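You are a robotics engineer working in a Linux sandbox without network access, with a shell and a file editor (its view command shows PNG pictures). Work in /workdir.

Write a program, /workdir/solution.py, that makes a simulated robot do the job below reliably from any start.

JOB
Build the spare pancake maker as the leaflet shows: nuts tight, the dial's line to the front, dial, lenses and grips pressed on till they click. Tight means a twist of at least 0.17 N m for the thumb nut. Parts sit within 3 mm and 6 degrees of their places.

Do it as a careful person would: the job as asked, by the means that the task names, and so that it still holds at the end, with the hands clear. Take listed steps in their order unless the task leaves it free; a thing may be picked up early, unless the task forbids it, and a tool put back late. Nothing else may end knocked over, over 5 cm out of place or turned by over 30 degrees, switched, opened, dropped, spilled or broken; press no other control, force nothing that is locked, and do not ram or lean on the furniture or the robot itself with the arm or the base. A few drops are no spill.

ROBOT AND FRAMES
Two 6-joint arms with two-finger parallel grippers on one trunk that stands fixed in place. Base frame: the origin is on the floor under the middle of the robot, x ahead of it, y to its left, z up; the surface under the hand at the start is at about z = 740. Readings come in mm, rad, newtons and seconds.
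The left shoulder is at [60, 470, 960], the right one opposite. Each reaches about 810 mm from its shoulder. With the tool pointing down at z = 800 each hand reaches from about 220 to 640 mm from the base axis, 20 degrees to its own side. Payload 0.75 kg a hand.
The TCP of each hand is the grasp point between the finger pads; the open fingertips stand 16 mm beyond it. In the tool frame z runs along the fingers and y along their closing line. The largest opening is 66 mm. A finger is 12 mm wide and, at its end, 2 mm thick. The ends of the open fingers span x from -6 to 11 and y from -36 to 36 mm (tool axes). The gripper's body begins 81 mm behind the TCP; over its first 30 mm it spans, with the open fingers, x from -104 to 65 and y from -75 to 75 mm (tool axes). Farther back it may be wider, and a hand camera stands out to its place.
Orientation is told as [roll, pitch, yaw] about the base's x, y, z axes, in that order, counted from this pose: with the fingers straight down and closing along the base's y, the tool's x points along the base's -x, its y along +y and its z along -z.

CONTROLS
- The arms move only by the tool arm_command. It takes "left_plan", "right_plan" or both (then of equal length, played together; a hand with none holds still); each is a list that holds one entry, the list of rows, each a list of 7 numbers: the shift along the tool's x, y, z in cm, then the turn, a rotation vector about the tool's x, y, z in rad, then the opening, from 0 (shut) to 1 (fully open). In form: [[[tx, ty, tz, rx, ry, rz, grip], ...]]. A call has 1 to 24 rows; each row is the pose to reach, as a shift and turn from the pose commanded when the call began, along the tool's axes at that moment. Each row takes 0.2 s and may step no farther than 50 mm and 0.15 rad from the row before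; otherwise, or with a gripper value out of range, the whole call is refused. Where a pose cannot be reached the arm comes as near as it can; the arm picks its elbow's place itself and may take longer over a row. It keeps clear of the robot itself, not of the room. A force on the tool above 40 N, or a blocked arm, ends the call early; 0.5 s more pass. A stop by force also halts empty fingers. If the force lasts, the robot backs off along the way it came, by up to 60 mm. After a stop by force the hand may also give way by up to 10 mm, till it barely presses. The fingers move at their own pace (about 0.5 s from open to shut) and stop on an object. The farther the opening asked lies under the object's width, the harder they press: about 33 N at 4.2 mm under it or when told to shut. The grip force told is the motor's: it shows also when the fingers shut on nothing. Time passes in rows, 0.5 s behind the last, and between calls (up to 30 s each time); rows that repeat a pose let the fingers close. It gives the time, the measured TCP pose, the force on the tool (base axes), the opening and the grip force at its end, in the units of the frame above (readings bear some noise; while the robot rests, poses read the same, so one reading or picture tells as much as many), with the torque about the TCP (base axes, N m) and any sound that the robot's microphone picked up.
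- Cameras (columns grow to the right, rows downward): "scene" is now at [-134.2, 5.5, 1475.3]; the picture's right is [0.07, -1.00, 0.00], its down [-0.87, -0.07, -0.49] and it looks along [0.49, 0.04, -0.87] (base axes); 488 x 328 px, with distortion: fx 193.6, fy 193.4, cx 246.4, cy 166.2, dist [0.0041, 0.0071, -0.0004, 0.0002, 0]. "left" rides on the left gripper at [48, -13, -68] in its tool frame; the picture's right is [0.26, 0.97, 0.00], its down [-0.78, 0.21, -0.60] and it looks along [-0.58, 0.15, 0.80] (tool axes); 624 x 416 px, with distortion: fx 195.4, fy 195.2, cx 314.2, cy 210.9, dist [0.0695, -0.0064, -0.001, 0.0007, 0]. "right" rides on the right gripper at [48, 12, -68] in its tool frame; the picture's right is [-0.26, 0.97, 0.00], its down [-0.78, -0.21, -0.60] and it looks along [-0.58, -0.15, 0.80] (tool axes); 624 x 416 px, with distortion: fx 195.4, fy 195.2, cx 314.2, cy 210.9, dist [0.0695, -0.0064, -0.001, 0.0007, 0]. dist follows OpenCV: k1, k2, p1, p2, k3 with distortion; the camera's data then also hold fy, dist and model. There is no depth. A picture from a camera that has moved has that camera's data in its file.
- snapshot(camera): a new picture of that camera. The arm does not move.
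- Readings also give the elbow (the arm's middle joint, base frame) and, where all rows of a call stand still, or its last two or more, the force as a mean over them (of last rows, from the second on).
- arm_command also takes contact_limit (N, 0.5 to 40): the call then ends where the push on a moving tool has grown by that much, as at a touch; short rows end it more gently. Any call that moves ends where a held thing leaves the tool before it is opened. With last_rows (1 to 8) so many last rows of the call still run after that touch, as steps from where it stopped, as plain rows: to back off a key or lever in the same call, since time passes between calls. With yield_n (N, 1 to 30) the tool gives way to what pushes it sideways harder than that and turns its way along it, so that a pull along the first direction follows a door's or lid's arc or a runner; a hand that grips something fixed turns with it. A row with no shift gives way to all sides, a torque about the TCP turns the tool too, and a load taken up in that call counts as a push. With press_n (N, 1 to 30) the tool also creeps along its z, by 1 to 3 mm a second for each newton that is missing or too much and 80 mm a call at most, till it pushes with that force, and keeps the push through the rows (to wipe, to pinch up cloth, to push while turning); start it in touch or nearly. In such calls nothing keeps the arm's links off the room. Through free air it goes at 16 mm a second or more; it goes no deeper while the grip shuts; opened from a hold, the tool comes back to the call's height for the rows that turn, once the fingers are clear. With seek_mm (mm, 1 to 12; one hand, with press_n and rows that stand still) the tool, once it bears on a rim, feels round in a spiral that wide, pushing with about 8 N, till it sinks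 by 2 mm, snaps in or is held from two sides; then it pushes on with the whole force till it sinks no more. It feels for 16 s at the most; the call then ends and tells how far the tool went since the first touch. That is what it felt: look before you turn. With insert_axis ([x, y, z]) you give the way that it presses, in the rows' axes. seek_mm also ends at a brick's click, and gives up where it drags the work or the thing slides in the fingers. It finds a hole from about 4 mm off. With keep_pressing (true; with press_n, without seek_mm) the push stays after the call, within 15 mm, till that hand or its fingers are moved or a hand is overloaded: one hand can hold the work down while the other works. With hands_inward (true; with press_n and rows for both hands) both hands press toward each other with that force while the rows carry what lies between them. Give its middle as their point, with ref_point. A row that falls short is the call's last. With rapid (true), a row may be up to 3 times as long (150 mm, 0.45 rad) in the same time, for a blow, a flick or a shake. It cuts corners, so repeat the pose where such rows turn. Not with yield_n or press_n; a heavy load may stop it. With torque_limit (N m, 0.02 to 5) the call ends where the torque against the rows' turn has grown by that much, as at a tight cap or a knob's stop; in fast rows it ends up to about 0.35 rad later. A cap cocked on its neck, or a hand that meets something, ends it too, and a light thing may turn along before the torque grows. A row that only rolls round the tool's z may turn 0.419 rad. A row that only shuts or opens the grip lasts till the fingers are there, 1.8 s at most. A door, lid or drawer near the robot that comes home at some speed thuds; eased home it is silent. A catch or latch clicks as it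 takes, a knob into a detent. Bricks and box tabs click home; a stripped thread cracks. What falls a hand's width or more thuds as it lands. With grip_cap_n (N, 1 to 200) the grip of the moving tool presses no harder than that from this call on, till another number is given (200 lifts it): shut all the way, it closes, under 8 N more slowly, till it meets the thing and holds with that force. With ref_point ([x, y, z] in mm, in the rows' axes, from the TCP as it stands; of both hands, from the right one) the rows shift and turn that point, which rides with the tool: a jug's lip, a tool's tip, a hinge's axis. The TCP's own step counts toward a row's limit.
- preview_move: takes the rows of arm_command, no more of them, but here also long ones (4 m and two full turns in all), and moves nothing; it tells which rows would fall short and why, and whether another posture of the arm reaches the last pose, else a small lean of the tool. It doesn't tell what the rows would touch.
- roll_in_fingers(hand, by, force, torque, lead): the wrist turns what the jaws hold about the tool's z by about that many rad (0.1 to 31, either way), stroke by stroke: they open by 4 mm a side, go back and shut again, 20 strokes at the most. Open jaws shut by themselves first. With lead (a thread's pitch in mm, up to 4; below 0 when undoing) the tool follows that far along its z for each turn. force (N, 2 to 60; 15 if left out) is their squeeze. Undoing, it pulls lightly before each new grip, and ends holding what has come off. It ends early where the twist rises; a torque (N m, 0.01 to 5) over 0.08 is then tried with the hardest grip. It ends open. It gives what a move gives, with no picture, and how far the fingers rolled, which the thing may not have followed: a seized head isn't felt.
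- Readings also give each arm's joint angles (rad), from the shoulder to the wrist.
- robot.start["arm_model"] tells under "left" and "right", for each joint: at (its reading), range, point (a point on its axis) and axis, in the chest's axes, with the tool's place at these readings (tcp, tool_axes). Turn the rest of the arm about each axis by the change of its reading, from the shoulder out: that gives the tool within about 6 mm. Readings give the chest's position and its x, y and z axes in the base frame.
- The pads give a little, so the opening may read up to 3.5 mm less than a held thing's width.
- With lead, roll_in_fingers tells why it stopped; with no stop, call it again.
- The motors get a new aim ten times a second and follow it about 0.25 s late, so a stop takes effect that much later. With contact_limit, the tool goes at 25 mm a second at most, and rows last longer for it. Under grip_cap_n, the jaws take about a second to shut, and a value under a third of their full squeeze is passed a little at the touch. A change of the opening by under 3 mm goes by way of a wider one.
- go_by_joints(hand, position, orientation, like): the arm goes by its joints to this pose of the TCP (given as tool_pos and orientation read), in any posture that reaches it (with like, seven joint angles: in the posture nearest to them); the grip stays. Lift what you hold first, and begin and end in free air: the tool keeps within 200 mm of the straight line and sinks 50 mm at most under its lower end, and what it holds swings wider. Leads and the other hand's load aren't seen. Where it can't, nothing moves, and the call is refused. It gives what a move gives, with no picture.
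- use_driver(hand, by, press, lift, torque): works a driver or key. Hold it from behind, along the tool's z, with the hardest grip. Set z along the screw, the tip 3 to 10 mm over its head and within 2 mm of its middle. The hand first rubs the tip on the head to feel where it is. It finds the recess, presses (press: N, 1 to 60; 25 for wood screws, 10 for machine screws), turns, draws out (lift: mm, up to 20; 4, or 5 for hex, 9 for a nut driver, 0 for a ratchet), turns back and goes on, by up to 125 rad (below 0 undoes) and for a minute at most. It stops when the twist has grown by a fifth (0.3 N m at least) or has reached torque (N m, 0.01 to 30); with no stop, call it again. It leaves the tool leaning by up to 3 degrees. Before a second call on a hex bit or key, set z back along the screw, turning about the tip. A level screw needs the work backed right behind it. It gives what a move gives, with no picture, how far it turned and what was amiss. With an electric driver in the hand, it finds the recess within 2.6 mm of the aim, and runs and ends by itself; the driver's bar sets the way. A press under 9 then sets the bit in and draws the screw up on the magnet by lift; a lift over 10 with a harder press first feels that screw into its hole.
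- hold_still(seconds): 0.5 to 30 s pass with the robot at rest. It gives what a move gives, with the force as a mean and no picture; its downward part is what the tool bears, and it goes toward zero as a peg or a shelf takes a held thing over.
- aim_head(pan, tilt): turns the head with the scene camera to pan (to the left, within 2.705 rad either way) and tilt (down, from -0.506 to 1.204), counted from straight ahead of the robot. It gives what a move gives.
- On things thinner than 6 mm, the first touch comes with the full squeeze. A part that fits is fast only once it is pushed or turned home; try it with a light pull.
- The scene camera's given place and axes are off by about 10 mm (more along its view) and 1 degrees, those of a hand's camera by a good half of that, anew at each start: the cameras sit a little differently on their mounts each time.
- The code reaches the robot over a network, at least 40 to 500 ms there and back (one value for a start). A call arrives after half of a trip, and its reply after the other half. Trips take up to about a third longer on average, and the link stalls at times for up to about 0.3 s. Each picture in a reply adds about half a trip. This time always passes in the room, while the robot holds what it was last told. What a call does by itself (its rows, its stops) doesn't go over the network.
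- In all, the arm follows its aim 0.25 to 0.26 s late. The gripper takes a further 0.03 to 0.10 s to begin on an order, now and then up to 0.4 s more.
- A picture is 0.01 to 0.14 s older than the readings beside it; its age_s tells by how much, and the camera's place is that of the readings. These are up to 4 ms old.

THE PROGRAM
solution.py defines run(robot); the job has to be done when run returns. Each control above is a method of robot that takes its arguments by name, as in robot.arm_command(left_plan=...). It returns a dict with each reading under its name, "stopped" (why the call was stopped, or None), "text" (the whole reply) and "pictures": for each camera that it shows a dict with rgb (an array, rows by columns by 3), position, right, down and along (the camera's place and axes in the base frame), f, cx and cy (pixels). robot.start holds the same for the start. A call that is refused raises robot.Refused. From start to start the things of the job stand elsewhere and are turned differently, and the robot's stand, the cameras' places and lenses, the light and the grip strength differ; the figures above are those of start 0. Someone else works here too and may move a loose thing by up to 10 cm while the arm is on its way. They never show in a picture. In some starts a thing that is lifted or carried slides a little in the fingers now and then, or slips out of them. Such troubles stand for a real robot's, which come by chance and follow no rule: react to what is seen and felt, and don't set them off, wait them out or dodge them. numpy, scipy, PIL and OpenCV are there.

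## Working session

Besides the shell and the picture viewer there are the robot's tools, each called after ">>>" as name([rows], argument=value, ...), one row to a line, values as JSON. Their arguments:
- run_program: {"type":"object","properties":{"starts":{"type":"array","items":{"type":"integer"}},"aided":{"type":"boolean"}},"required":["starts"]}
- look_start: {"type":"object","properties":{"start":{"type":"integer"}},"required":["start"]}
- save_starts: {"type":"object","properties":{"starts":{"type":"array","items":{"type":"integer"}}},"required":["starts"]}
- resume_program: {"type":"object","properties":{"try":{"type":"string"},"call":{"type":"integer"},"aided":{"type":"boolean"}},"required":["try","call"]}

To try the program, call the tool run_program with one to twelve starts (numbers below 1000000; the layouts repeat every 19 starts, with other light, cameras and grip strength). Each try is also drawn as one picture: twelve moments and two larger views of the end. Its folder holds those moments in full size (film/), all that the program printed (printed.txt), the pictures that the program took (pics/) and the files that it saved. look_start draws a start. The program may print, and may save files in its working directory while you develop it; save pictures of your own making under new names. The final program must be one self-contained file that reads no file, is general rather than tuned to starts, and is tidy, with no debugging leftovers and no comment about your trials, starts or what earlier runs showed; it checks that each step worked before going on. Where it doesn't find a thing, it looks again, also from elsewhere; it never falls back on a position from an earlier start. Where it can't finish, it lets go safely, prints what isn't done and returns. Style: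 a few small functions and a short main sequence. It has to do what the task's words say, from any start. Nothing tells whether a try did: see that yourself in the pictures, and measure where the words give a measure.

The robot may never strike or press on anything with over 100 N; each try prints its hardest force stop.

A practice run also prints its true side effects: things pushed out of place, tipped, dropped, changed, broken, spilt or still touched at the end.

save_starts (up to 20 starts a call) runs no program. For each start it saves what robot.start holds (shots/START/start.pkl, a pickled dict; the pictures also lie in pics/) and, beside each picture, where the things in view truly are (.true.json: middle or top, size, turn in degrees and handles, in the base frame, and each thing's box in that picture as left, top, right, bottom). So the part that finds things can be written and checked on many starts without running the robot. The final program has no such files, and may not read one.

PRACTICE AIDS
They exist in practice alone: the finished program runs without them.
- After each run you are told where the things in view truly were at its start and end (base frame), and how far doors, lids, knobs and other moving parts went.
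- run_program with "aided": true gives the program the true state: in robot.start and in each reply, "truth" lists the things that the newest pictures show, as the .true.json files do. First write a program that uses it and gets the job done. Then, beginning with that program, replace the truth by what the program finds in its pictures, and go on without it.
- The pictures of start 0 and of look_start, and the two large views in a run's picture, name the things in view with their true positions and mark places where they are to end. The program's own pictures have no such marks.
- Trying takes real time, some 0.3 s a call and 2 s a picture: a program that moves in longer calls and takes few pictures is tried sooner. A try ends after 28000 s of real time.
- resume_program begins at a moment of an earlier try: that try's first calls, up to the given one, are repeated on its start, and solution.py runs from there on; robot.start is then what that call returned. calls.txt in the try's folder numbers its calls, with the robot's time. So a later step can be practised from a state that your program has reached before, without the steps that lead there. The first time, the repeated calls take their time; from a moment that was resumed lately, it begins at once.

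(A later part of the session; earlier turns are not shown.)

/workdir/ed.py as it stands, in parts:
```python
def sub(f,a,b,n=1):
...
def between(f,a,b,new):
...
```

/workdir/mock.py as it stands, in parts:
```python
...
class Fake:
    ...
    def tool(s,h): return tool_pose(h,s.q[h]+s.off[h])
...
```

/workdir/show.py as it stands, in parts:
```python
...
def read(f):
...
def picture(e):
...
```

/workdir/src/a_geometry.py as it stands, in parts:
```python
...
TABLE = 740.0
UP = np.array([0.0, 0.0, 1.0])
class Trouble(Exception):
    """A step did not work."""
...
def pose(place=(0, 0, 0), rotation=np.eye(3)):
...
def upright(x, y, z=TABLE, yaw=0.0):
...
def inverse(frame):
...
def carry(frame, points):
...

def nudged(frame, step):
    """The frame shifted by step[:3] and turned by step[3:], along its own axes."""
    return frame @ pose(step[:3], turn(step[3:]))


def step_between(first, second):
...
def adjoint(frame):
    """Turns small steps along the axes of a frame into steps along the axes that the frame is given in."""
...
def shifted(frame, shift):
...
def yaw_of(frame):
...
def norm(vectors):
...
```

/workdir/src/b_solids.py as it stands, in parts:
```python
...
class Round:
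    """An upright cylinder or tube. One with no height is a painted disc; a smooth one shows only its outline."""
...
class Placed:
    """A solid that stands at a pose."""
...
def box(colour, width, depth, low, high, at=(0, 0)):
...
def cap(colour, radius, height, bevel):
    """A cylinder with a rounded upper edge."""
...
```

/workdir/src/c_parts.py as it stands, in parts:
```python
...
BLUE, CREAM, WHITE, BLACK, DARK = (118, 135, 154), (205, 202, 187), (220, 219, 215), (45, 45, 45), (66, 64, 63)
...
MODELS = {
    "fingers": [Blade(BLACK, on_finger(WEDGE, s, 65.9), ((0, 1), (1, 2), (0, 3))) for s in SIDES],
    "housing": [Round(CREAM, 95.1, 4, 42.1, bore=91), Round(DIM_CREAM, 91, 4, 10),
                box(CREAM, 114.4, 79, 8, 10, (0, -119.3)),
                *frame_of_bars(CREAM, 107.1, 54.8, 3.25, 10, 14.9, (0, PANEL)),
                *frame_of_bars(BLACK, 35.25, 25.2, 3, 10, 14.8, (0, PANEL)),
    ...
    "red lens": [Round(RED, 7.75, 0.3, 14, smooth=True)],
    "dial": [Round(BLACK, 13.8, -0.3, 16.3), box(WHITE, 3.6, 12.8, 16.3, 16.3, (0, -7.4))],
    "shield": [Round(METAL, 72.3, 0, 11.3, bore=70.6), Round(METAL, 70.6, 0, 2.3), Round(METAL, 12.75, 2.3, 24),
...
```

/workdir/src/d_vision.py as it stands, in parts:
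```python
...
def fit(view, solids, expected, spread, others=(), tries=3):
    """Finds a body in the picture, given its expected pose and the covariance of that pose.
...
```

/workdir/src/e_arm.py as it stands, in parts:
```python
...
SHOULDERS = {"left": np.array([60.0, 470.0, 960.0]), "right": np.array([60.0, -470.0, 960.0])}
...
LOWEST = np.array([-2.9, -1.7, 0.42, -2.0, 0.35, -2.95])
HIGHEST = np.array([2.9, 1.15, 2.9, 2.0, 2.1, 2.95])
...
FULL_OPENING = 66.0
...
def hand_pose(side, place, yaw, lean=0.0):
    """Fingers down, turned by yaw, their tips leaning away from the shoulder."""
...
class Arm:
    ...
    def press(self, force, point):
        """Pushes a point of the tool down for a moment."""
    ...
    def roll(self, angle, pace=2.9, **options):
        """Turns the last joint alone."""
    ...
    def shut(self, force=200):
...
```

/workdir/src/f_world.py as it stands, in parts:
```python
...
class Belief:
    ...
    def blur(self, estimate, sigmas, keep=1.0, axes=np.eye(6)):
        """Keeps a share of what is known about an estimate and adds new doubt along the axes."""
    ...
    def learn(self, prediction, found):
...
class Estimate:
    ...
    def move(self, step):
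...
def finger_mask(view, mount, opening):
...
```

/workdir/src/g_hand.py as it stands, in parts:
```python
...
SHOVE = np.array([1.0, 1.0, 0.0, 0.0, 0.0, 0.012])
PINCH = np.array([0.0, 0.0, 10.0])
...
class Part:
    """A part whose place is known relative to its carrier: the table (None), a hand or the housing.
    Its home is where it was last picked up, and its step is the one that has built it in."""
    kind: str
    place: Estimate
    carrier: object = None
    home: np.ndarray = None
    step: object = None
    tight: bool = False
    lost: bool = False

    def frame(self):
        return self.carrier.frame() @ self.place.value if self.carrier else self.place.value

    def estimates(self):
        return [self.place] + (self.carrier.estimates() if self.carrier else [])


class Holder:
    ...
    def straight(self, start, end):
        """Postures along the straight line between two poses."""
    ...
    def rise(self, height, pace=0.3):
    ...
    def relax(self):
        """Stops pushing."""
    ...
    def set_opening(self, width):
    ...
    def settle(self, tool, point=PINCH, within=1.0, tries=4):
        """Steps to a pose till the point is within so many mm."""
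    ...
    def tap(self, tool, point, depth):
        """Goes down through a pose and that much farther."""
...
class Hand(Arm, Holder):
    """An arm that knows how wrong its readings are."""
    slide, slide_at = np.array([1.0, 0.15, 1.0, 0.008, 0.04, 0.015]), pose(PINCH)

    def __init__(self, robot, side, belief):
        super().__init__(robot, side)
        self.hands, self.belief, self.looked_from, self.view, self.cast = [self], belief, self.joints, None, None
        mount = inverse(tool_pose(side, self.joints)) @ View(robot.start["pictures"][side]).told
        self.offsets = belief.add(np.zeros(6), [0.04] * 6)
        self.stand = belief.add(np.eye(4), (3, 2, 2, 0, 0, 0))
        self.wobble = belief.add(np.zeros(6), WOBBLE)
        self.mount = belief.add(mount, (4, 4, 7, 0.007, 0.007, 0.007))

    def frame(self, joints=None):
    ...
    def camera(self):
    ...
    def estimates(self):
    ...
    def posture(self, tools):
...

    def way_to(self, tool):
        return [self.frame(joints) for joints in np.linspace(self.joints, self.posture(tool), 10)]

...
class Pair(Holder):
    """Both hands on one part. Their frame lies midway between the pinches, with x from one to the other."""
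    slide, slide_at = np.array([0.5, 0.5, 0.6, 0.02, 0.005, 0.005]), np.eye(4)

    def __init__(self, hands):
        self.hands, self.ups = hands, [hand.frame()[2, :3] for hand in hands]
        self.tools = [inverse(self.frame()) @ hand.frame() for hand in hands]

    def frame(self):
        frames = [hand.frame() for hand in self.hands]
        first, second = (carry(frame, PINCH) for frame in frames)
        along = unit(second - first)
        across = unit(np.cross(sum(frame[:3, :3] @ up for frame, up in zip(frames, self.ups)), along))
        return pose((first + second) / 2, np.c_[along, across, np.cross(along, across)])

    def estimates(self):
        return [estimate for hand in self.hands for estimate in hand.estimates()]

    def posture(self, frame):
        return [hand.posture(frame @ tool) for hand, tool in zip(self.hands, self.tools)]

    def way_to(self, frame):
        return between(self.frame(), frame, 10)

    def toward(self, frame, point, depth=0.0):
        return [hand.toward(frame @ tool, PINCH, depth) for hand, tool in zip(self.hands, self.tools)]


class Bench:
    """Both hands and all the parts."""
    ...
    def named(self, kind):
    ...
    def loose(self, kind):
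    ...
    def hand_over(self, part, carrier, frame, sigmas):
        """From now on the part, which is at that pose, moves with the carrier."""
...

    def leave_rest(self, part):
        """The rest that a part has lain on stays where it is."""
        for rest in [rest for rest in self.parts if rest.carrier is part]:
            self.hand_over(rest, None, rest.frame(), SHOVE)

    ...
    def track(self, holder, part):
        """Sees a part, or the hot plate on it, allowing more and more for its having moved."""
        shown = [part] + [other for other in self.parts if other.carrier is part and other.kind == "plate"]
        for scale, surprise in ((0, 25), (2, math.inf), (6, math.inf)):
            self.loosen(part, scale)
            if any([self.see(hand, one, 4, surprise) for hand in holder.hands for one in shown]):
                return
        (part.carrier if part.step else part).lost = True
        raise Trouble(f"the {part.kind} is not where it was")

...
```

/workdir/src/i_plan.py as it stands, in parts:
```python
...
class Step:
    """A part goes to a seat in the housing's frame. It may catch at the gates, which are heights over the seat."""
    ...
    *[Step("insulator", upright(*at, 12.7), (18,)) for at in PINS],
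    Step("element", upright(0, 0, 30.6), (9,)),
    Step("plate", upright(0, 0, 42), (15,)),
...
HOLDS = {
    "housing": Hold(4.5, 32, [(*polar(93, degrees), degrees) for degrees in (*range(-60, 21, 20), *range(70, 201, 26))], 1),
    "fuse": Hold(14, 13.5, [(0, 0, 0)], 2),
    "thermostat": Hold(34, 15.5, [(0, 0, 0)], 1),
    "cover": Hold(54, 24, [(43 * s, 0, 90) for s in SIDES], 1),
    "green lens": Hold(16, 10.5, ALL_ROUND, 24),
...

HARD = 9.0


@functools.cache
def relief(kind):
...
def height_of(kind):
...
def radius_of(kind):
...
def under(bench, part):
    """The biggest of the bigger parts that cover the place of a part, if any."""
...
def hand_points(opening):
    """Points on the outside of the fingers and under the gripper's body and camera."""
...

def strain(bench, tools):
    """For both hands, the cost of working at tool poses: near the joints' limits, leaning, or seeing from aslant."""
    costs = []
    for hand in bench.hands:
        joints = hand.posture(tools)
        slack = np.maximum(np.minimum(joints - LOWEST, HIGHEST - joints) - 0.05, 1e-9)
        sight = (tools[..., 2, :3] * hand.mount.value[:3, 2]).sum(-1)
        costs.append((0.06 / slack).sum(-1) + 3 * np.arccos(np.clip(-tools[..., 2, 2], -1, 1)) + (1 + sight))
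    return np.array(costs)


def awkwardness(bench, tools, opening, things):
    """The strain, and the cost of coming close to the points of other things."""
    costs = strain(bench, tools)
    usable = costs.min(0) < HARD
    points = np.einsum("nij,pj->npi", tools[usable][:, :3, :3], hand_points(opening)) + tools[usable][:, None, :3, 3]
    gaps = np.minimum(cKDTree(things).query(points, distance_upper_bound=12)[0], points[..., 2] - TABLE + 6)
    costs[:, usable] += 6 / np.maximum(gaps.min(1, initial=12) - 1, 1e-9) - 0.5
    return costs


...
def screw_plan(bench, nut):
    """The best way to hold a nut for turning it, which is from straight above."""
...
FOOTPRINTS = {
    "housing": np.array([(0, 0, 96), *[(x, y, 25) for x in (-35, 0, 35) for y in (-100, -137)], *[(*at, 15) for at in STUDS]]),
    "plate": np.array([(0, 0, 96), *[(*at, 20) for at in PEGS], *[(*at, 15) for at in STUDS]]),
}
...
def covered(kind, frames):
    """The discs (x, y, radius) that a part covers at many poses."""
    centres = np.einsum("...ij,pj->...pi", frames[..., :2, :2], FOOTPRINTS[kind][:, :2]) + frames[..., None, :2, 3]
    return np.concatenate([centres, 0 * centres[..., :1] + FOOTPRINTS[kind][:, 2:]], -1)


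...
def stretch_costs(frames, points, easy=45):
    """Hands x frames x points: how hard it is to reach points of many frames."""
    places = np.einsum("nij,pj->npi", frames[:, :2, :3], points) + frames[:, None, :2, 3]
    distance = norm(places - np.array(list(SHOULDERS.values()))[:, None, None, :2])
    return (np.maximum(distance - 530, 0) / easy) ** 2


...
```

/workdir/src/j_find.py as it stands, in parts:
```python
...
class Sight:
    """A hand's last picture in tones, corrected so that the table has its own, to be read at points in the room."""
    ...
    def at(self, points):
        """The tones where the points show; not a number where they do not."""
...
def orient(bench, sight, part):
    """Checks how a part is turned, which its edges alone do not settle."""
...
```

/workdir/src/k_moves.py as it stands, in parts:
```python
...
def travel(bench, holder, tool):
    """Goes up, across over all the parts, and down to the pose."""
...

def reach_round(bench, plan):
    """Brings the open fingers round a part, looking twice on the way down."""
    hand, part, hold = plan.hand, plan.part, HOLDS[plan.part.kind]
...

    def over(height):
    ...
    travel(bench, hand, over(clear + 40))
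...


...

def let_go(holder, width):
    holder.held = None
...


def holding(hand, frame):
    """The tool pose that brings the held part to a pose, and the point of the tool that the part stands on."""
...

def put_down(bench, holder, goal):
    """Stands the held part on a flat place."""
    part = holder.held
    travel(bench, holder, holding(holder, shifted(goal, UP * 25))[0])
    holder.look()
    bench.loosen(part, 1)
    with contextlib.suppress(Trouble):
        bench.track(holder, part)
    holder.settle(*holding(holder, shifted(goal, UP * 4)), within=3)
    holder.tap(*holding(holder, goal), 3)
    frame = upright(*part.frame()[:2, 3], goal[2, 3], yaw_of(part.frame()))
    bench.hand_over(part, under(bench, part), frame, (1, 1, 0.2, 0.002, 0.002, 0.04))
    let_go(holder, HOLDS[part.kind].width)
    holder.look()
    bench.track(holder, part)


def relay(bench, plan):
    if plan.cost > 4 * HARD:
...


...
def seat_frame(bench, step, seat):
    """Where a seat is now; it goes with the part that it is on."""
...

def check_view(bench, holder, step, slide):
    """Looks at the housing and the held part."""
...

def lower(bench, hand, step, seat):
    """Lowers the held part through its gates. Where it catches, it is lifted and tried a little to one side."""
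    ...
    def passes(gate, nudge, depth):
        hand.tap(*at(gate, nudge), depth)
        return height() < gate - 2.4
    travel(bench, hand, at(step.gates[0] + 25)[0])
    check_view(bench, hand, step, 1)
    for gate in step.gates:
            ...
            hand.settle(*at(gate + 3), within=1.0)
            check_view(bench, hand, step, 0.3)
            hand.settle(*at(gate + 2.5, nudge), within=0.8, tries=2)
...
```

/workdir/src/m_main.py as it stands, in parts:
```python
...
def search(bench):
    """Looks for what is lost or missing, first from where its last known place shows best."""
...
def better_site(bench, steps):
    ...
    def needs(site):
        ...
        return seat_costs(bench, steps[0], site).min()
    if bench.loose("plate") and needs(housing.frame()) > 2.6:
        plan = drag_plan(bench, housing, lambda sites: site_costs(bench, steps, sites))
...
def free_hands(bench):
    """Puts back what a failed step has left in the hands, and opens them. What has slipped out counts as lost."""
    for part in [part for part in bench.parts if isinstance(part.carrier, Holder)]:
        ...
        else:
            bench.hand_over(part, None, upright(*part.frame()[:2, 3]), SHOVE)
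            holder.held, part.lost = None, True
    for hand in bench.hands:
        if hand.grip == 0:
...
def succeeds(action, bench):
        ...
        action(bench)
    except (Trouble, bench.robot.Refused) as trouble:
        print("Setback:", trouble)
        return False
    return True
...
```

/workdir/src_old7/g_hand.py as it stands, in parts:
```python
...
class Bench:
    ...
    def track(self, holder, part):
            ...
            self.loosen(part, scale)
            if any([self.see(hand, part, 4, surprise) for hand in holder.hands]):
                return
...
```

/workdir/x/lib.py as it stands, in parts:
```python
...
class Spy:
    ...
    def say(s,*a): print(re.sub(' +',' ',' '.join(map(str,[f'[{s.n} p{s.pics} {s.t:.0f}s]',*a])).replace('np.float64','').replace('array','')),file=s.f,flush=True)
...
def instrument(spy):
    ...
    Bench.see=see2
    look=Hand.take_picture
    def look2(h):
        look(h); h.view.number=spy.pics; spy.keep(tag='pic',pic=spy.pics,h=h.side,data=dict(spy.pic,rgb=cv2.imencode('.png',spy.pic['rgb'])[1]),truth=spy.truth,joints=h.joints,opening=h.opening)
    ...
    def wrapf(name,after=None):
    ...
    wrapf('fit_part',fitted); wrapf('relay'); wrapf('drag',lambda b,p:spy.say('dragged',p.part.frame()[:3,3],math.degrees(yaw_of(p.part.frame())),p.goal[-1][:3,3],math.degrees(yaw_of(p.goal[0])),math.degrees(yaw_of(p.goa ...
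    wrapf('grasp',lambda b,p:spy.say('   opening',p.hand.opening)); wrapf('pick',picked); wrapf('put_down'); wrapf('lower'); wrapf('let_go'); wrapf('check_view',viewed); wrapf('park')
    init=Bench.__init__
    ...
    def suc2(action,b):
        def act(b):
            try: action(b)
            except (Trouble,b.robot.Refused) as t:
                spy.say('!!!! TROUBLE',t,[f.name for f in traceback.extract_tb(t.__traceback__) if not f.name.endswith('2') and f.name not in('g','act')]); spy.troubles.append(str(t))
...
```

```bash
cd /workdir; cat ed.py; cat > p3.py <<'E'
from ed import *
sub('c_parts','''"dial": [Round(BLACK, 13.8, -0.3, 16.3), box(WHITE, 3.6, 12.8, 16.3, 16.3, (0, -7.4))],''','''"dial": [*cap(BLACK, 14.5, 14.9, 1.95), box(WHITE, 3.45, 13.1, 16.15, 16.15, (0, -7.25))],''')
# ---- g_hand
sub('g_hand','''    step: object = None
    tight''','''    step: object = None
    turned: float = 0.0
    tight''')
sub('g_hand','''    slide, slide_at = np.array([1.0, 0.15, 1.0, 0.008, 0.04, 0.015]), pose(PINCH)
''','''    creep, slide_at = np.array([0.3, 0.05, 0.4, 0.002, 0.008, 0.005]), pose(PINCH)
''')
sub('g_hand','''        self.hands, self.belief, self.looked_from, self.view, self.cast = [self], belief, self.joints, None, None
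''','''        self.hands, self.belief, self.looked_from, self.view, self.cast = [self], belief, self.joints, None, None
        self.mishaps = []
''')
sub('g_hand','''    def way_to(self, tool):
        return [self.frame(joints)''','''    def slide(self):
        """How far the held part may slide at once. One that is held off its middle tips too."""
        x, y = np.abs(self.held.place.value[:2, 3])
        return np.array([0.5, 0.1, 3.0, 0.004 + 0.0005 * y, 0.012 + 0.001 * x, 0.05])

    def way_to(self, tool):
        return [self.frame(joints)''')
sub('g_hand','''    slide, slide_at = np.array([0.5, 0.5, 0.6, 0.02, 0.005, 0.005]), np.eye(4)
''','''    creep, slide_at = np.array([0.3, 0.3, 0.4, 0.008, 0.002, 0.002]), np.eye(4)
''')
sub('g_hand','''    def way_to(self, frame):
        return between''','''    def slide(self):
        return np.array([1.25, 1.25, 1.5, 0.05, 0.0125, 0.0125])

    def way_to(self, frame):
        return between''')
between('g_hand','    def leave_rest(self, part):',None,'''    def build_in(self, part, step):
        part.step, part.lost = step, False
        self.hand_over(part, part.carrier, part.carrier.frame() @ step.seat, (0.7, 0.7, 0.3, 0.003, 0.003, 0.015))
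        for hand in self.hands:
            hand.mishaps.clear()

    def leave_rest(self, part):
        """The rest that a part has lain on stays where it is."""
        for rest in [rest for rest in self.parts if rest.carrier is part]:
            self.hand_over(rest, None, rest.frame(), SHOVE)

    def loosen(self, part, scale):
        """Allows for a part's having been shoved on what it stands on."""
        self.belief.blur(part.place, SHOVE * scale)

    def predict(self, hand, part):
        return self.belief.predict(lambda: inverse(hand.camera()) @ part.frame(),
                                   {hand.mount, *hand.estimates(), *part.estimates()})

    def match(self, hand, part, tries=3, doubt=0):
        """Matches a part, with all that is built into it, to the hand's last picture."""
        prediction, built_in = self.predict(hand, part), [other for other in self.parts if other.step and other.carrier is part]
        solids = MODELS[part.kind] + [Placed(solid, other.place.value) for other in built_in for solid in MODELS[other.kind]]
        others = [(MODELS[other.kind], inverse(hand.camera()) @ other.frame()) for other in self.parts
                  if other not in (part, *built_in) and norm(other.frame()[:2, 3] - part.frame()[:2, 3]) < 200]
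        return prediction, fit(hand.view, solids, prediction[0], prediction[2] + doubt, others, tries)

    def see(self, hand, part, tries=3, surprise=math.inf, least=0.5):
        """Learns from a match of at least that quality. Returns whether there was one."""
        prediction, found = self.match(hand, part, tries)
        step = step_between(prediction[0], found.frame)
        if found.quality < least or step @ np.linalg.solve(prediction[2], step) > surprise:
            return False
        self.belief.learn(prediction, found)
        part.lost = False
        return True

    def track(self, holder, part):
        """Sees a part, allowing more and more for its having moved."""
        for scale, surprise, least in ((0, 25, 0.5), (2, math.inf, 0.5), (6, math.inf, 0.5)):
            self.loosen(part, scale)
            if any([self.see(hand, part, 4, surprise, least) for hand in holder.hands]):
                return
        part.lost = True
        raise Trouble(f"the {part.kind} is not where it was")

    def see_held(self, holder):
        """Sees how the held part sits. It is taken to have slid in the fingers only if that matches clearly better."""
        part = holder.held
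        axes = adjoint(inverse(part.place.value) @ holder.slide_at)
        self.belief.blur(part.place, holder.creep, axes=axes)
        steady, slid = (np.mean([self.match(hand, part, 4, doubt)[1].quality for hand in holder.hands])
                        for doubt in (0, axes * holder.slide() ** 2 @ axes.T))
        if slid > steady + 0.035:
            self.belief.blur(part.place, holder.slide(), axes=axes)
        for hand in holder.hands:
            self.see(hand, part, 4, least=0.42)

    def see_fingers(self, hand):
        """Learns how the camera sits on the hand from the open fingers in its last picture."""
        hand.view.hidden[:] = False
        prediction = self.belief.predict(lambda: inverse(hand.mount.value), [hand.mount])
        found = fit(hand.view, MODELS["fingers"], prediction[0], prediction[2], tries=6)
        found.information /= 4
        self.belief.learn(prediction, found)
        hand.view.hidden = finger_mask(hand.view, hand.mount.value, hand.opening)
''')
sub('g_hand','''for scale, surprise, least in ((0, 25, 0.5), (2, math.inf, 0.5), (6, math.inf, 0.5)):''','''for scale, surprise in ((0, 25), (2, math.inf), (6, math.inf)):''')
sub('g_hand','''self.see(hand, part, 4, surprise, least) for''','''self.see(hand, part, 4, surprise) for''')
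# ---- plan
sub('i_plan','''Step("element", upright(0, 0, 30.6), (9,)),''','''Step("element", upright(0, 0, 30.6), (9,), finish="lay"),''')
between('i_plan','def strain(bench, tools):','def awkwardness','''def carry_all(frames, points):
    return np.einsum("...ij,pj->...pi", frames[..., :3, :3], points) + frames[..., None, :3, 3]


def strain(bench, tools):
    """For both hands, the cost of working at tool poses: near the robot's own body or the joints' limits, leaning,
    seeing from aslant, or just where something has gone wrong before."""
    clearance = (carry_all(tools, HAND_CORNERS)[..., [0, 2]] - BODY_CORNER).max(-1).min(-1)
    common, costs = (np.maximum(20 - clearance, 0) / 8) ** 2 + 3 * np.arccos(np.clip(-tools[..., 2, 2], -1, 1)), []
    for hand in bench.hands:
        joints = hand.posture(tools)
        slack = np.maximum(np.minimum(joints - LOWEST, HIGHEST - joints) - 0.05, 1e-9)
        sight = (tools[..., 2, :3] * hand.mount.value[:3, 2]).sum(-1)
        bad_luck = sum(np.exp(-(((tools - mishap)[..., :2, :] / (0.5, 0.5, 0.3, 30)) ** 2).sum((-1, -2))) for mishap in hand.mishaps)
        costs.append(common + (0.06 / slack).sum(-1) + (1 + sight) + 1.5 * bad_luck)
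    return np.array(costs)


''')
sub('i_plan','''HARD = 9.0
''','''HARD = 9.0
HAND_CORNERS = np.array([(x, y, -81) for x in (-104, 65) for y in (-75, 75)] + [(0, y, 16) for y in (-36, 36)])
BODY_CORNER = np.array([190, 830])
''')
sub('i_plan','''    points = np.einsum("nij,pj->npi", tools[usable][:, :3, :3], hand_points(opening)) + tools[usable][:, None, :3, 3]
''','''    points = carry_all(tools[usable], hand_points(opening))
''')
sub('i_plan','''    centres = np.einsum("...ij,pj->...pi", frames[..., :2, :2], FOOTPRINTS[kind][:, :2]) + frames[..., None, :2, 3]
''','''    centres = carry_all(frames, FOOTPRINTS[kind] * (1, 1, 0))[..., :2]
''')
sub('i_plan','''    places = np.einsum("nij,pj->npi", frames[:, :2, :3], points) + frames[:, None, :2, 3]
    distance = norm(places - np.array(list(SHOULDERS.values()))[:, None, None, :2])
    return (np.maximum(distance - 530, 0) / easy) ** 2
''','''    places = carry_all(frames, points)[..., :2]
    distance = norm(places - np.array(list(SHOULDERS.values()))[:, None, None, :2])
    return (np.maximum(distance - 530, 0) / easy) ** 2 + (np.maximum(280 - places[..., 0], 0) / 25) ** 2
''')
sub('i_plan','''def carry_all(frames, points):
    return np.einsum("...ij,pj->...pi", frames[..., :3, :3], points) + frames[..., None, :3, 3]


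''','')
sub('a_geometry','''def nudged(frame, step):''','''def carry_all(frames, points):
    return np.einsum("...ij,pj->...pi", frames[..., :3, :3], points) + frames[..., None, :3, 3]


def nudged(frame, step):''')
# ---- moves
between('k_moves','def reach_round(bench, plan):','def let_go(','''def overlook(bench, hand, part, anew=False):
    """Goes to where the hand's camera shows a whole part; if anew, from another side than now."""
    back = pose((20, 0, -60 - radius_of(part.kind)))
    tools = np.array([hand_pose(hand.side, part.frame()[:3, 3], yaw, lean) @ back
                      for yaw in np.arange(16) * math.pi / 8 for lean in (0, 0.2, 0.4)])
    costs = strain(bench, tools)[bench.hands.index(hand)] + (2 if anew else -0.5) * tools[:, :3, 0] @ hand.frame()[:3, 0]
    hand.grip, tool = 1.0, tools[costs.argmin()]
    travel(bench, hand, shifted(tool, UP * max(TABLE + 95 - tool[2, 3], 0)))


def look_at(bench, hand, part):
    """Sees a part and what it stands on."""
    hand.look()
    if part.carrier:
        bench.track(hand, part.carrier)
    if part.step:
        bench.see(hand, part, 2, 25)
    else:
        bench.track(hand, part)


def reach_round(bench, plan):
    """Brings the open fingers round a part, looking twice on the way down."""
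    hand, part, hold = plan.hand, plan.part, HOLDS[plan.part.kind]
    planned, clear = part.frame(), min(height_of(part.kind) - hold.height, 16) + 6

    def over(height):
        return shifted(part.frame() @ plan.grasp, UP * height)
    if part.kind == "element" and not under(bench, part):
        overlook(bench, hand, part)
        look_at(bench, hand, part)
        orient(bench, Sight(hand), part)
    hand.grip = min((hold.width + 16) / FULL_OPENING, 1.0)
    travel(bench, hand, over(clear + 40))
    look_at(bench, hand, part)
    if not part.carrier and radius_of(part.kind) < 75:
        orient(bench, Sight(hand), part)
    if norm(step_between(planned, part.frame()) * (1, 1, 1, 0, 0, 40)) > 15:
        part.lost = not part.carrier and radius_of(part.kind) > 75
        raise Trouble(f"the {part.kind} has been moved")
    hand.settle(over(clear + 6), within=2.0)
    look_at(bench, hand, part)
    hand.settle(over(clear + 4), within=2.5)
    hand.move((hand.straight(hand.frame(), over(0)), 0.25))
    hand.settle(over(0), within=1.0)


def has_hold(holder, part):
    return all(-4.5 < hand.opening - HOLDS[part.kind].width < 2 and hand.opening > 0.5 for hand in holder.hands)


def grasp(bench, plan):
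    """Closes the hand on a part. A small one is drawn to the middle between the fingers."""
    hand, part = plan.hand, plan.part
    reach_round(bench, plan)
    hand.shut()
    if not has_hold(hand, part):
        part.lost = not part.carrier
        raise Trouble(f"the fingers missed the {part.kind}")
    bench.belief.blur(part.place, (0.5, 0.5, 0, 0, 0, 0.01))
    if part.kind not in FOOTPRINTS:
        aside = carry(inverse(hand.frame()) @ part.frame() @ plan.grasp, PINCH)[1]
        part.place.value = part.place.value @ inverse(part.frame()) @ shifted(part.frame(), -aside * hand.frame()[:3, 1])


def check_hold(bench, holder):
    if not has_hold(holder, holder.held):
        raise Trouble(f"the {holder.held.kind} has slipped")
    bench.see_held(holder)


def pick(bench, *plans):
    """Lifts a part with one hand or with both, and sees how it sits in the fingers."""
    part = plans[0].part
    for plan in plans:
        grasp(bench, plan)
    bench.leave_rest(part)
    if not part.carrier:
        part.home = part.frame()
    holder = plans[0].hand if len(plans) == 1 else Pair([plan.hand for plan in plans])
    bench.hand_over(part, holder, part.frame(), (0.6, 0.6, 0.5, 0.008, 0.008, 0.025 if len(plans) == 1 else 0.005))
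    holder.held = part
    for hand in holder.hands:
        hand.weight, hand.weight_at = HOLDS[part.kind].weight / len(plans), PINCH
    holder.rise(30, 0.25)
    holder.look()
    check_hold(bench, holder)
    return holder


''')
between('k_moves','def put_down(bench, holder, goal):','def relay(','''def put_down(bench, holder, goal):
    """Stands the held part on a flat place."""
    part = holder.held
    travel(bench, holder, holding(holder, shifted(goal, UP * 25))[0])
    holder.look()
    bench.see_held(holder)
    holder.settle(*holding(holder, shifted(goal, UP * 4)), within=3)
    holder.tap(*holding(holder, goal), 3)
    part.home = upright(*part.frame()[:2, 3], goal[2, 3], yaw_of(part.frame()))
    bench.hand_over(part, under(bench, part), part.home, (1, 1, 0.2, 0.002, 0.002, 0.04))
    let_go(holder, HOLDS[part.kind].width)
    holder.look()
    bench.track(holder, part)


''')
between('k_moves','def check_view(bench, holder, step, slide):','def lower(','''def check_view(bench, holder, step):
    """Looks at the housing, at the part that the step builds on, and at the held part."""
    holder.look()
    if holder.held:
        check_hold(bench, holder)
    bench.loosen(bench.named("housing"), 0.3)
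    bench.track(holder, bench.named("housing"))
    if step.base != "housing":
        bench.see(holder.hands[0], bench.named(step.base), 2, 25)


''')
sub('k_moves','check_view(bench, hand, step, 1)','check_view(bench, hand, step)')
sub('k_moves','check_view(bench, hand, step, 0.3)','check_view(bench, hand, step)')
between('k_moves','''            break
    return height''',None,'''            break
    if step.finish == "lay":
        check_view(bench, hand, step)
        hand.settle(*at(0.5), within=0.8)


def press_home(hand, step):
    """Presses the held part onto its seat; one that clicks, ever harder till it does."""
    if len(hand.hands) == 2:
        return hand.tap(hand.frame(), PINCH, 3)
    hand.weight, point = 0.0, hand.held.place.value[:3, 3]
    for force in {"click": (4, 8, 12, 17, 23), "lay": ()}.get(step.finish, (3,)):
        hand.press(force, point)
        if "snap" in hand.heard:
            return
    if step.finish == "click":
        raise Trouble(f"the {step.kind} did not click")


def sits(bench, holder, part, step):
    """Whether a part that was let go is seen in its seat. In doubt it is looked at again from elsewhere."""
    loose_fit, hand = step.finish == "lay", holder.hands[0]
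    for look in range(loose_fit, 3):
        if look:
            overlook(bench, hand, part, look == 2)
        viewer = hand if look else holder
        with contextlib.suppress(Trouble):
            check_view(bench, viewer, step)
        part.lost = not any([bench.see(one, part, 4, least=0.42) for one in viewer.hands])
        miss = step_between(seat_frame(bench, step, step.seat), part.frame())
        if not part.lost and norm(miss[:2]) < (2.0 if loose_fit else 2.6) and miss[2] < 2.6 and norm(miss[3:]) < 0.09:
            return True
        bench.belief.blur(part.place, (1, 1, 1.5, 0.02, 0.02, 0.04))
    return False


def fit_part(bench, plans, step):
    """Takes a part to its seat and checks that it is there. A click is proof of that."""
    holder, part, seat = pick(bench, *plans), plans[0].part, plans[0].goal
    holder.heard = ""
    lower(bench, holder, step, seat)
    press_home(holder, step)
    bench.hand_over(part, bench.named("housing"), part.frame() @ inverse(seat) @ step.seat, (0.8, 0.8, 1.0, 0.02, 0.02, 0.02))
    if step.finish == "click":
        bench.build_in(part, step)
    let_go(holder, HOLDS[part.kind].width)
    if not part.step and not sits(bench, holder, part, step):
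        raise Trouble(f"the {part.kind} does not sit right")
    bench.build_in(part, step)
    bench.see(holder.hands[0], part, 2, 25)


# ---------------------------------------------------------------- screwing a nut down

STROKE, PITCH, THREAD, LIGHT_GRIP = 2.9, 1.0, 6.0, 14
SEATED, TIGHT = 0.15, 0.25


def wind_back(bench, hand, nut):
    """Winds the open hand back and centres it on the nut. Returns the twist that the wrist's own friction takes."""
    hand.relax()
    hand.set_opening(42)
    hand.roll(-STROKE - hand.aim[5])
    idle = -hand.twist
    bench.loosen(nut.carrier, 2)
    look_at(bench, hand, nut)
    over = nut.frame()[:3, 3] + UP * (HOLDS["nut"].height + 1.5) + PINCH
    hand.settle(hand_pose(hand.side, over, yaw_of(hand.frame()) + math.pi))
    return idle


def stroke(hand, nut):
    """Turns the nut on; near the thread's end slowly and with the full grip. Returns whether it has met a twist there."""
    running = (nut.turned + 2 * STROKE) / (2 * math.pi) * PITCH < THREAD - 0.4
    hand.shut(LIGHT_GRIP if running else 200)
    if not has_hold(hand, nut):
        raise Trouble("the fingers missed the nut")
    start = hand.joints[5]
    with contextlib.suppress(Halt):
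        hand.roll(STROKE - hand.aim[5], 2.9 if running else 0.45, torque_limit=SEATED)
    nut.turned += hand.joints[5] - start
    nut.place.value[2, 3] = nut.step.seat[2, 3] - min(nut.turned / (2 * math.pi) * PITCH, THREAD)
    return not running and hand.joints[5] < STROKE - 0.1


def tighten(hand, twist):
    """Turns on in small steps. Returns whether two readings running have reached that twist."""
    last = 0.0
    for _ in range(min(14, int((HIGHEST[5] + 0.07 - hand.aim[5]) / 0.02))):
        hand.roll(0.02)
        if (last + hand.twist) / 2 > twist:
            return True
        last = hand.twist
    return False


def screw_down(bench, nut):
    """Turns a nut down its stud till it is tight."""
    plan = screw_plan(bench, nut)
    hand, idle = plan.hand, []
    reach_round(bench, plan)
    while not nut.tight:
        if len(idle) > 12:
            raise Trouble("the nut does not come tight")
        idle.append(wind_back(bench, hand, nut))
        nut.tight = stroke(hand, nut) and tighten(hand, np.mean(idle) + TIGHT)
    let_go(hand, HOLDS["nut"].width + 8)
    bench.loosen(nut.carrier, 2)
    look_at(bench, hand, nut)
''')
# ---- main
sub('m_main','''    if bench.loose("plate") and needs(housing.frame()) > 2.6:''','''    laden = any(part.carrier is housing and not part.step for part in bench.parts)
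    if bench.loose("plate") and not laden and needs(housing.frame()) > 2.6:''')
sub('m_main','''    """Puts back what a failed step has left in the hands, and opens them. What has slipped out counts as lost."""''','''    """Puts back what a failed step has left in the hands, and opens them. What has slipped out is sought below them."""''')
sub('m_main','''            bench.hand_over(part, None, upright(*part.frame()[:2, 3]), SHOVE)
            holder.held, part.lost = None, True
''','''            at_home = norm(part.frame()[:2, 3] - part.home[:2, 3]) < 20
            bench.hand_over(part, under(bench, part), part.home if at_home else upright(*part.frame()[:2, 3]), 3 * SHOVE)
            holder.held, part.lost = None, not (at_home and part.carrier)
''')
sub('m_main','''    except (Trouble, bench.robot.Refused) as trouble:
        print("Setback:", trouble)
''','''    except (Trouble, bench.robot.Refused, ValueError, LookupError) as trouble:
        print("Setback:", trouble)
        for hand in bench.hands:
            hand.mishaps.append(hand.frame())
''')
E
python p3.py && echo ok; cat t20.py
```

```text
def sub(f,a,b,n=1):
    f='src/'+f if '/' not in f else f; s=open(f).read(); assert a in s,(f,a); open(f,'w').write(s.replace(a,b) if n==0 else s.replace(a,b,n))
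def between(f,a,b,new):
    f='src/'+f if '/' not in f else f; s=open(f).read(); i=s.index(a); j=s.index(b,i) if b else len(s); open(f,'w').write(s[:i]+new+s[j:])
"""planner only. args: starts (n>=19 -> layout n%19 with random disturbances)"""
from ck import *
import time
from tools import load,truth
EDGE=[235,205,240,238,245,255,258,250,235,278,205,275,245,243,250,280,295,298,205]
def sim(n):
    L=n%19; rng=np.random.default_rng(n); b=Bench(type('R',(),{'start':load(L)})); out=[]; G=advance.__globals__; t=time.time()
    for k,F in true_parts(truth(L)):
        b.add(k,F,[1]*6)
        if k=='element': b.add('rest',shifted(F,-20*UP),[1]*6)
    b.table_edges=ConvexHull(np.vstack([[(x,y) for x in (EDGE[L],600) for y in (-520,560)],surfaces(b.parts)[:,:2]])).equations
    def free(F,r,me):
        P=cKDTree(surfaces([p for p in b.parts if p is not me])[:,:2])
        for k in range(500):
            A=shifted(F,(*polar(rng.uniform(.3,1)*r,rng.uniform(0,360)),0))@upright(0,0,0,rng.uniform(-.4,.4)); pts=carry(A,relief(me.kind)[::3])
            if P.query(pts[:,:2])[0].min()>25 and b.inside_table(pts).min()>0: return A
        return F
    for k in missing(b).elements(): p=b.add(k,upright(380,-250),[1]*6); p.place.value=free(p.frame(),130,p)
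    if n>=19:
        for h in b.hands: h.offsets.value=rng.normal(0,0.025,6)
        for p in rng.choice([p for p in b.parts if p.kind not in('rest','element')],3,replace=False): p.place.value=free(p.frame(),100,p)
    def rel(b,r):
        if r.cost>4*HARD: raise Trouble('reach')
        r.part.carrier=None; r.part.place.value=r.goal; out.append(f'R{r.part.kind[:2]}{min(r.cost,99):.0f}'+'^'*int(r.goal[2,3]>750))
    def dr(b,p): p.part.place.value=nudged(p.goal[-1],rng.normal(0,1,6)*(4,4,0,0,0,.06)); out.append(f'D{p.part.kind[:2].upper()}{min(p.cost,99):.0f}')
    def fp(b,P,st): p=P[0].part; p.carrier=b.named('housing'); p.place.value=st.seat; p.step=st; out.append(f'{st.kind[:2]}{max(x.cost for x in P):.0f}')
    def sd(b,nut): c=screw_plan(b,nut).cost; nut.tight=c<HARD; out.append(f'S{min(c,99):.0f}')
    G.update(relay=rel,drag=dr,fit_part=fp,screw_down=sd); A=Counter()
    while to_do(b) and A[to_do(b)[0]]<5:
        A[to_do(b)[0]]+=1
        try: advance(b,to_do(b))
        except Trouble as e: out.append('!'+str(e)[:12])
    print(n,'FAIL' if to_do(b) else 'ok',' '.join(out),f'{time.time()-t:.0f}s',flush=True)
    if to_do(b): draw(b,name=f'v/fail{n}.png',s=2)
for n in map(int,sys.argv[1:]): sim(n)Traceback (most recent call last):
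  File "/workdir/p3.py", line 2, in <module>
    sub('c_parts','''"dial": [Round(BLACK, 13.8, -0.3, 16.3), box(WHITE, 3.6, 12.8, 16.3, 16.3, (0, -7.4))],''','''"dial": [*cap(BLACK, 14.5, 14.9, 1.95), box(WHITE, 3.45, 13.1, 16.15, 16.15, (0, -7.25))],''')
    ~~~^^^^^^^^^^^^^^^^^^^^^^^^^^^^^^^^^^^^^^^^^^^^^^^^^^^^^^^^^^^^^^^^^^^^^^^^^^^^^^^^^^^^^^^^^^^^^^^^^^^^^^^^^^^^^^^^^^^^^^^^^^^^^^^^^^^^^^^^^^^^^^^^^^^^^^^^^^^^^^^^^^^^^^^^^^^^^^^^^^^^^^^^^^^^^^^^^^^^^^^^^^
  File "/workdir/ed.py", line 2, in sub
    f='src/'+f if '/' not in f else f; s=open(f).read(); assert a in s,(f,a); open(f,'w').write(s.replace(a,b) if n==0 else s.replace(a,b,n))
                                         ~~~~^^^
FileNotFoundError: [Errno 2] No such file or directory: 'src/c_parts'
```

```bash
cd /workdir; cat > ed.py <<'E'
def path(f): return f if '/' in f else 'src/'+f+('' if f.endswith('.py') else '.py')
def sub(f,a,b,n=1):
    f=path(f); s=open(f).read(); assert a in s,(f,a); open(f,'w').write(s.replace(a,b) if n==0 else s.replace(a,b,n))
def between(f,a,b,new):
    f=path(f); s=open(f).read(); i=s.index(a); j=s.index(b,i) if b else len(s); open(f,'w').write(s[:i]+new+s[j:])
E
cat >> p3.py <<'E'
sub('k_moves','''    if not part.step and not sits(bench, holder, part, step):
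        raise Trouble(f"the {part.kind} does not sit right")
    bench.build_in(part, step)
    bench.see(holder.hands[0], part, 2, 25)
''','''    if not part.step:
        if not sits(bench, holder, part, step):
            raise Trouble(f"the {part.kind} does not sit right")
        bench.build_in(part, step)
        bench.see(holder.hands[0], part, 2, 25)
''')
sub('k_moves','THREAD - 0.4','THREAD - 0.6')
sub('./x/lib.py','''    look=Hand.take_picture
''','''    match=Bench.match; quals=[]
    def match2(b,*a,**k): r=match(b,*a,**k); quals.append(round(float(r[1].quality),2)); return r
    Bench.match=match2; sh=Bench.see_held
    def sh2(b,holder):
        quals.clear(); sh(b,holder); n=len(holder.hands); spy.say('  held',quals,'SLID' if np.mean(quals[n:2*n])>np.mean(quals[:n])+.035 else '')
    Bench.see_held=sh2
    look=Hand.take_picture
''')
sub('./x/lib.py',"wrapf('put_down');","wrapf('put_down'); wrapf('overlook');")
sub('./x/lib.py',"except (Trouble,b.robot.Refused) as t:","except (Trouble,b.robot.Refused,ValueError,LookupError) as t:")
E
python p3.py && echo ok; grep -h -A0 " opening" runs/024_*/trace.txt | wc -l; python - <<'E'
import glob,re,collections
R=collections.defaultdict(list)
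for f in glob.glob('/workdir/runs/024_*/trace.txt'):
    k=None
    for l in open(f):
        m=re.search(r"== \w+ \('(.*?)'",l)
        if m:k=m[1]
        m=re.search(r'\] opening (\S+)',l) or re.search(r'\] in hand .*\] (\S+)',l) or re.search(r'press .*\) (\S+)$',l)
        if m: R[k].append(float(m[1]))
for k,v in R.items(): print(k,min(v),max(v),len(v))
E
```

```text
ok
457
fuse 12.7 12.9 34
thermostat 32.8 33.0 36
cover 53.0 53.4 33
green lens 14.5 15.1 54
grip 22.9 24.7 53
nut 21.3 23.1 77
red lens 14.5 15.0 45
housing 3.9 4.8 11
insulator 30.2 32.9 100
dial 27.0 27.2 37
shield 24.6 24.8 26
element 7.1 7.8 25
plate 11.2 11.6 37
```

```bash
cd /workdir; export OMP_NUM_THREADS=1; (timeout 560 python t20.py 0 1 2 3 4 5 6 7 8 9 > /tmp/a.txt 2>&1 &) ; timeout 560 python t20.py 10 11 12 13 14 15 16 17 18 > /tmp/b.txt 2>&1; sleep 20; cat /tmp/a.txt /tmp/b.txt
```

```text
0 ok Rth5 Rgr5 Rnu5 DHO16 fu4 th3 co3 gr3 re2 di2 sh2 in4 in4 in4 el3 Rgr4 Rnu3 Rgr4 DPL14 pl7 nu2 S1 nu1 S1 gr2 gr1 13s
1 ok fu5 th7 co2 gr5 re3 di3 Rnu3 Rgr4 Rnu3 DHO19 sh3 in2 in4 in6 el3 Rnu3 Rgr4 DPL17 DPL10 DPL7 pl7 nu1 S1 nu1 S1 gr2 gr1 19s
2 ok fu4 th3 co3 gr4 re3 di2 Rnu3 DHO22 sh3 in4 in5 in2 el3 Rgr11 Rgr3 DPL19 Rnu4 DPL10 pl7 nu1 S1 nu1 S1 Rgr4^ gr1 gr1 24s
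3 ok fu4 th4 co3 gr3 re3 di2 sh3 in4 in8 in6 el3 Rnu3 Rnu3 DHO7 Rgr5 Rnu4 Rgr4 DPL9 pl3 nu1 S1 nu1 S1 gr2 gr2 14s
4 ok fu4 th6 co3 gr3 re3 di3 Rnu4 DHO21 sh2 in2 in5 in2 el3 Rnu3 DHO7 DPL8 pl7 nu1 S1 nu1 S1 Rgr4 gr2 gr2 17s
5 ok fu4 th4 co3 Rre4 Rgr4 Rnu3 Rnu3 DHO28 gr2 re2 di2 sh2 in3 in5 in3 el5 DPL14 pl9 nu1 S1 nu1 S1 gr9 gr1 18s
6 ok fu5 th5 co3 gr6 re3 di3 Rnu3 Rnu3 DHO15 sh6 in4 in5 in5 el3 Rgr9 Rnu3 Rgr4 DPL10 pl5 nu1 S1 nu1 S1 gr7 gr1 15s
7 ok fu4 th5 co3 gr5 re4 di3 Rnu3 Rnu3 DHO19 sh3 in3 in5 in7 el3 DHO4 Rnu4 Rgr4 DPL11 pl5 nu1 S1 nu1 S1 gr3 gr1 16s
8 ok Rfu10 fu6 Rth9 th6 Rre7 Rgr9 Rco12 co4 Rin5 Rdi4 Rnu4 Rgr3 DHO14 gr6 re4 di2 sh2 in2 in4 Rnu4 Rin8 in2 el3 Rnu3 Rnu5 DPL9 pl3 nu1 S1 nu2 S1 gr1 gr8 24s
10 ok fu4 th3 co3 gr3 re3 di2 sh4 Rnu3 DHO15 in3 in4 in6 el3 Rgr3 Rnu4 Rgr3 DPL16 pl8 nu1 S1 nu1 S1 gr2 gr1 15s
11 ok Rth5 Rfu6 Rre5 Rgr6 Rnu5 DHO21 fu5 th3 co3 gr3 re3 di2 sh4 in2 in7 Rin4 in2 el5 Rnu3 DPL9 pl3 nu1 S1 nu2 S1 gr2 Rgr4 gr1 17s
12 ok fu4 th4 co3 gr3 re3 di2 sh3 Rin4 Rnu3 DHO12 in2 in5 in7 el3 Rgr9 DPL6 pl2 nu1 S1 nu2 S1 gr4 gr2 12s
13 ok fu4 th4 co3 gr4 re3 di3 Rnu4 DHO22 sh2 in3 in5 in3 el3 DHO6 Rgr4 Rgr3 DPL13 pl7 nu1 S1 nu1 S1 gr2 gr2 20s
14 ok Rth5 Rgr4 Rnu4 Rnu3 DHO34 fu4 th3 co2 gr3 re2 di2 sh4 in2 in4 in2 el4 Rnu3 DHO8 Rgr4 Rnu3 DPL12 DPL5 pl4 nu1 S1 nu1 S1 gr2 gr2 20s
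15 ok fu6 th4 co3 gr4 re3 di2 Rnu3 DHO15 sh2 in5 Rin6 in4 Rin6 in4 el3 Rgr7 Rnu4 DPL10 pl4 nu1 S1 nu1 S1 gr1 gr3 21s
16 ok fu4 th4 co3 Rin5 Rre4 Rgr5 DHO15 gr3 re3 di2 sh3 in2 in8 Rnu5 Rin8 in2 el4 Rnu12 Rgr6 Rgr5 DPL9 pl4 nu1 S1 nu3 S1 gr1 gr3 16s
17 ok fu4 th4 co3 gr3 re3 di2 Rnu4 DHO14 sh2 in3 Rin6 in4 Rin6 in4 el3 Rgr8 Rnu4 DPL9 pl4 nu1 S1 nu2 S1 gr1 gr3 20s
18 ok fu4 th4 co3 gr5 re4 di3 Rnu4 DHO14 sh3 in3 Rin5 in3 in5 el3 Rgr3 Rnu4 DPL10 pl7 nu2 S1 nu2 S1 gr1 gr2 19s
```

```bash
cd /workdir; export OMP_NUM_THREADS=1; tail -1 /tmp/a.txt; tail -12 mock.py | cut -c1-250; (timeout 570 python mock.py 3 slip:fuse move:cover slide:dial > /tmp/a.txt 2>&1 &) ; timeout 570 python mock.py 12 FIRST=6 slip:element move:plate slip:nut > /tmp/b.txt 2>&1; sleep 5; cat /tmp/a.txt /tmp/b.txt
```

```text
9 ok fu4 th4 co2 gr4 re3 di2 Rnu3 Rnu4 DHO15 sh2 in5 Rin7 in5 in7 el4 Rnu3 DPL10 pl5 nu1 S1 nu1 S1 gr5 gr2 20s
                (x0,y0),(x1,y1)=np.clip(px.min(0)-3,0,700).astype(int),np.clip(px.max(0)+4,0,700).astype(int); r=R[y0:y1,x0:x1]
                if not r.size: continue
                e,top=so.enter(carry(inverse(F),eye),r.reshape(-1,3)@F[:3,:3]); e,top=e.reshape(r.shape[:2]),top.reshape(r.shape[:2]); m=e<depth[y0:y1,x0:x1]
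                depth[y0:y1,x0:x1][m]=e[m]; im[y0:y1,x0:x1][m]=np.where(top[m],1,.6)[:,None]*np.nan_to_num(so.colour,nan=170+10*(solids.index(so)%3))
        T=tool_pose(h,s.q[h])@s.told[h]; pic.update(rgb=np.clip(cv2.GaussianBlur(im,(0,0),.7)+rng.normal(0,1.5,im.shape),0,255).astype(np.uint8),position=T[:3,3],right=T[:3,0],down=T[:3,1],along=T[:3,2])
        inv={v[0]:(k,v[1]) for k,v in NAMES.items()}
        tr=[dict(name=inv[t.kind][0],centre=carry(t.frame(),(*-np.array(inv[t.kind][1]),0)).tolist(),foot_top_z=[t.frame()[2,3]],yaw=math.degrees(yaw_of(t.frame())),tilt=round(math.degrees(tilt_of(t.frame())))) for t in s.things if t.kind in inv]
        return dict(pictures={h:pic},text='',stopped=None,truth=tr)
for a in ARGS:
    if '=' in a: exec(a)
F=Fake(); run(F)
print(N,ARGS,'t',round(F.t),'unused',F.events,'not in:',[t.kind for t in F.things if not t.step and t.kind not in('housing','rest')],'nuts',[round(t.tw,2) for t in F.things if t.kind=='nut'],'cpu',round(time.process_time()),'MB',__import__('resource'
Setback: an arm halted: the held thing left the tool
moved cover [367.6 381.1 740. ]
Setback: the cover is not where it was
Not done: plate, nut, nut, grip, grip
3 ['slip:fuse', 'move:cover', 'slide:dial'] t 921 unused [] not in: ['plate', 'nut', 'grip', 'nut', 'grip'] nuts [0, 0] cpu 136 MB 360
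Setback: an arm halted: the held thing left the tool
Setback: an arm halted: the held thing left the tool
moved plate [ 653.  -152.4  740. ]
Setback: the plate is not where it was
The pancake maker is built.
12 ['FIRST=6', 'slip:element', 'move:plate', 'slip:nut'] t 1088 unused [] not in: ['thermostat', 'fuse', 'cover', 'dial', 'red lens', 'green lens'] nuts [np.float64(0.21), np.float64(0.21)] cpu 156 MB 375
```

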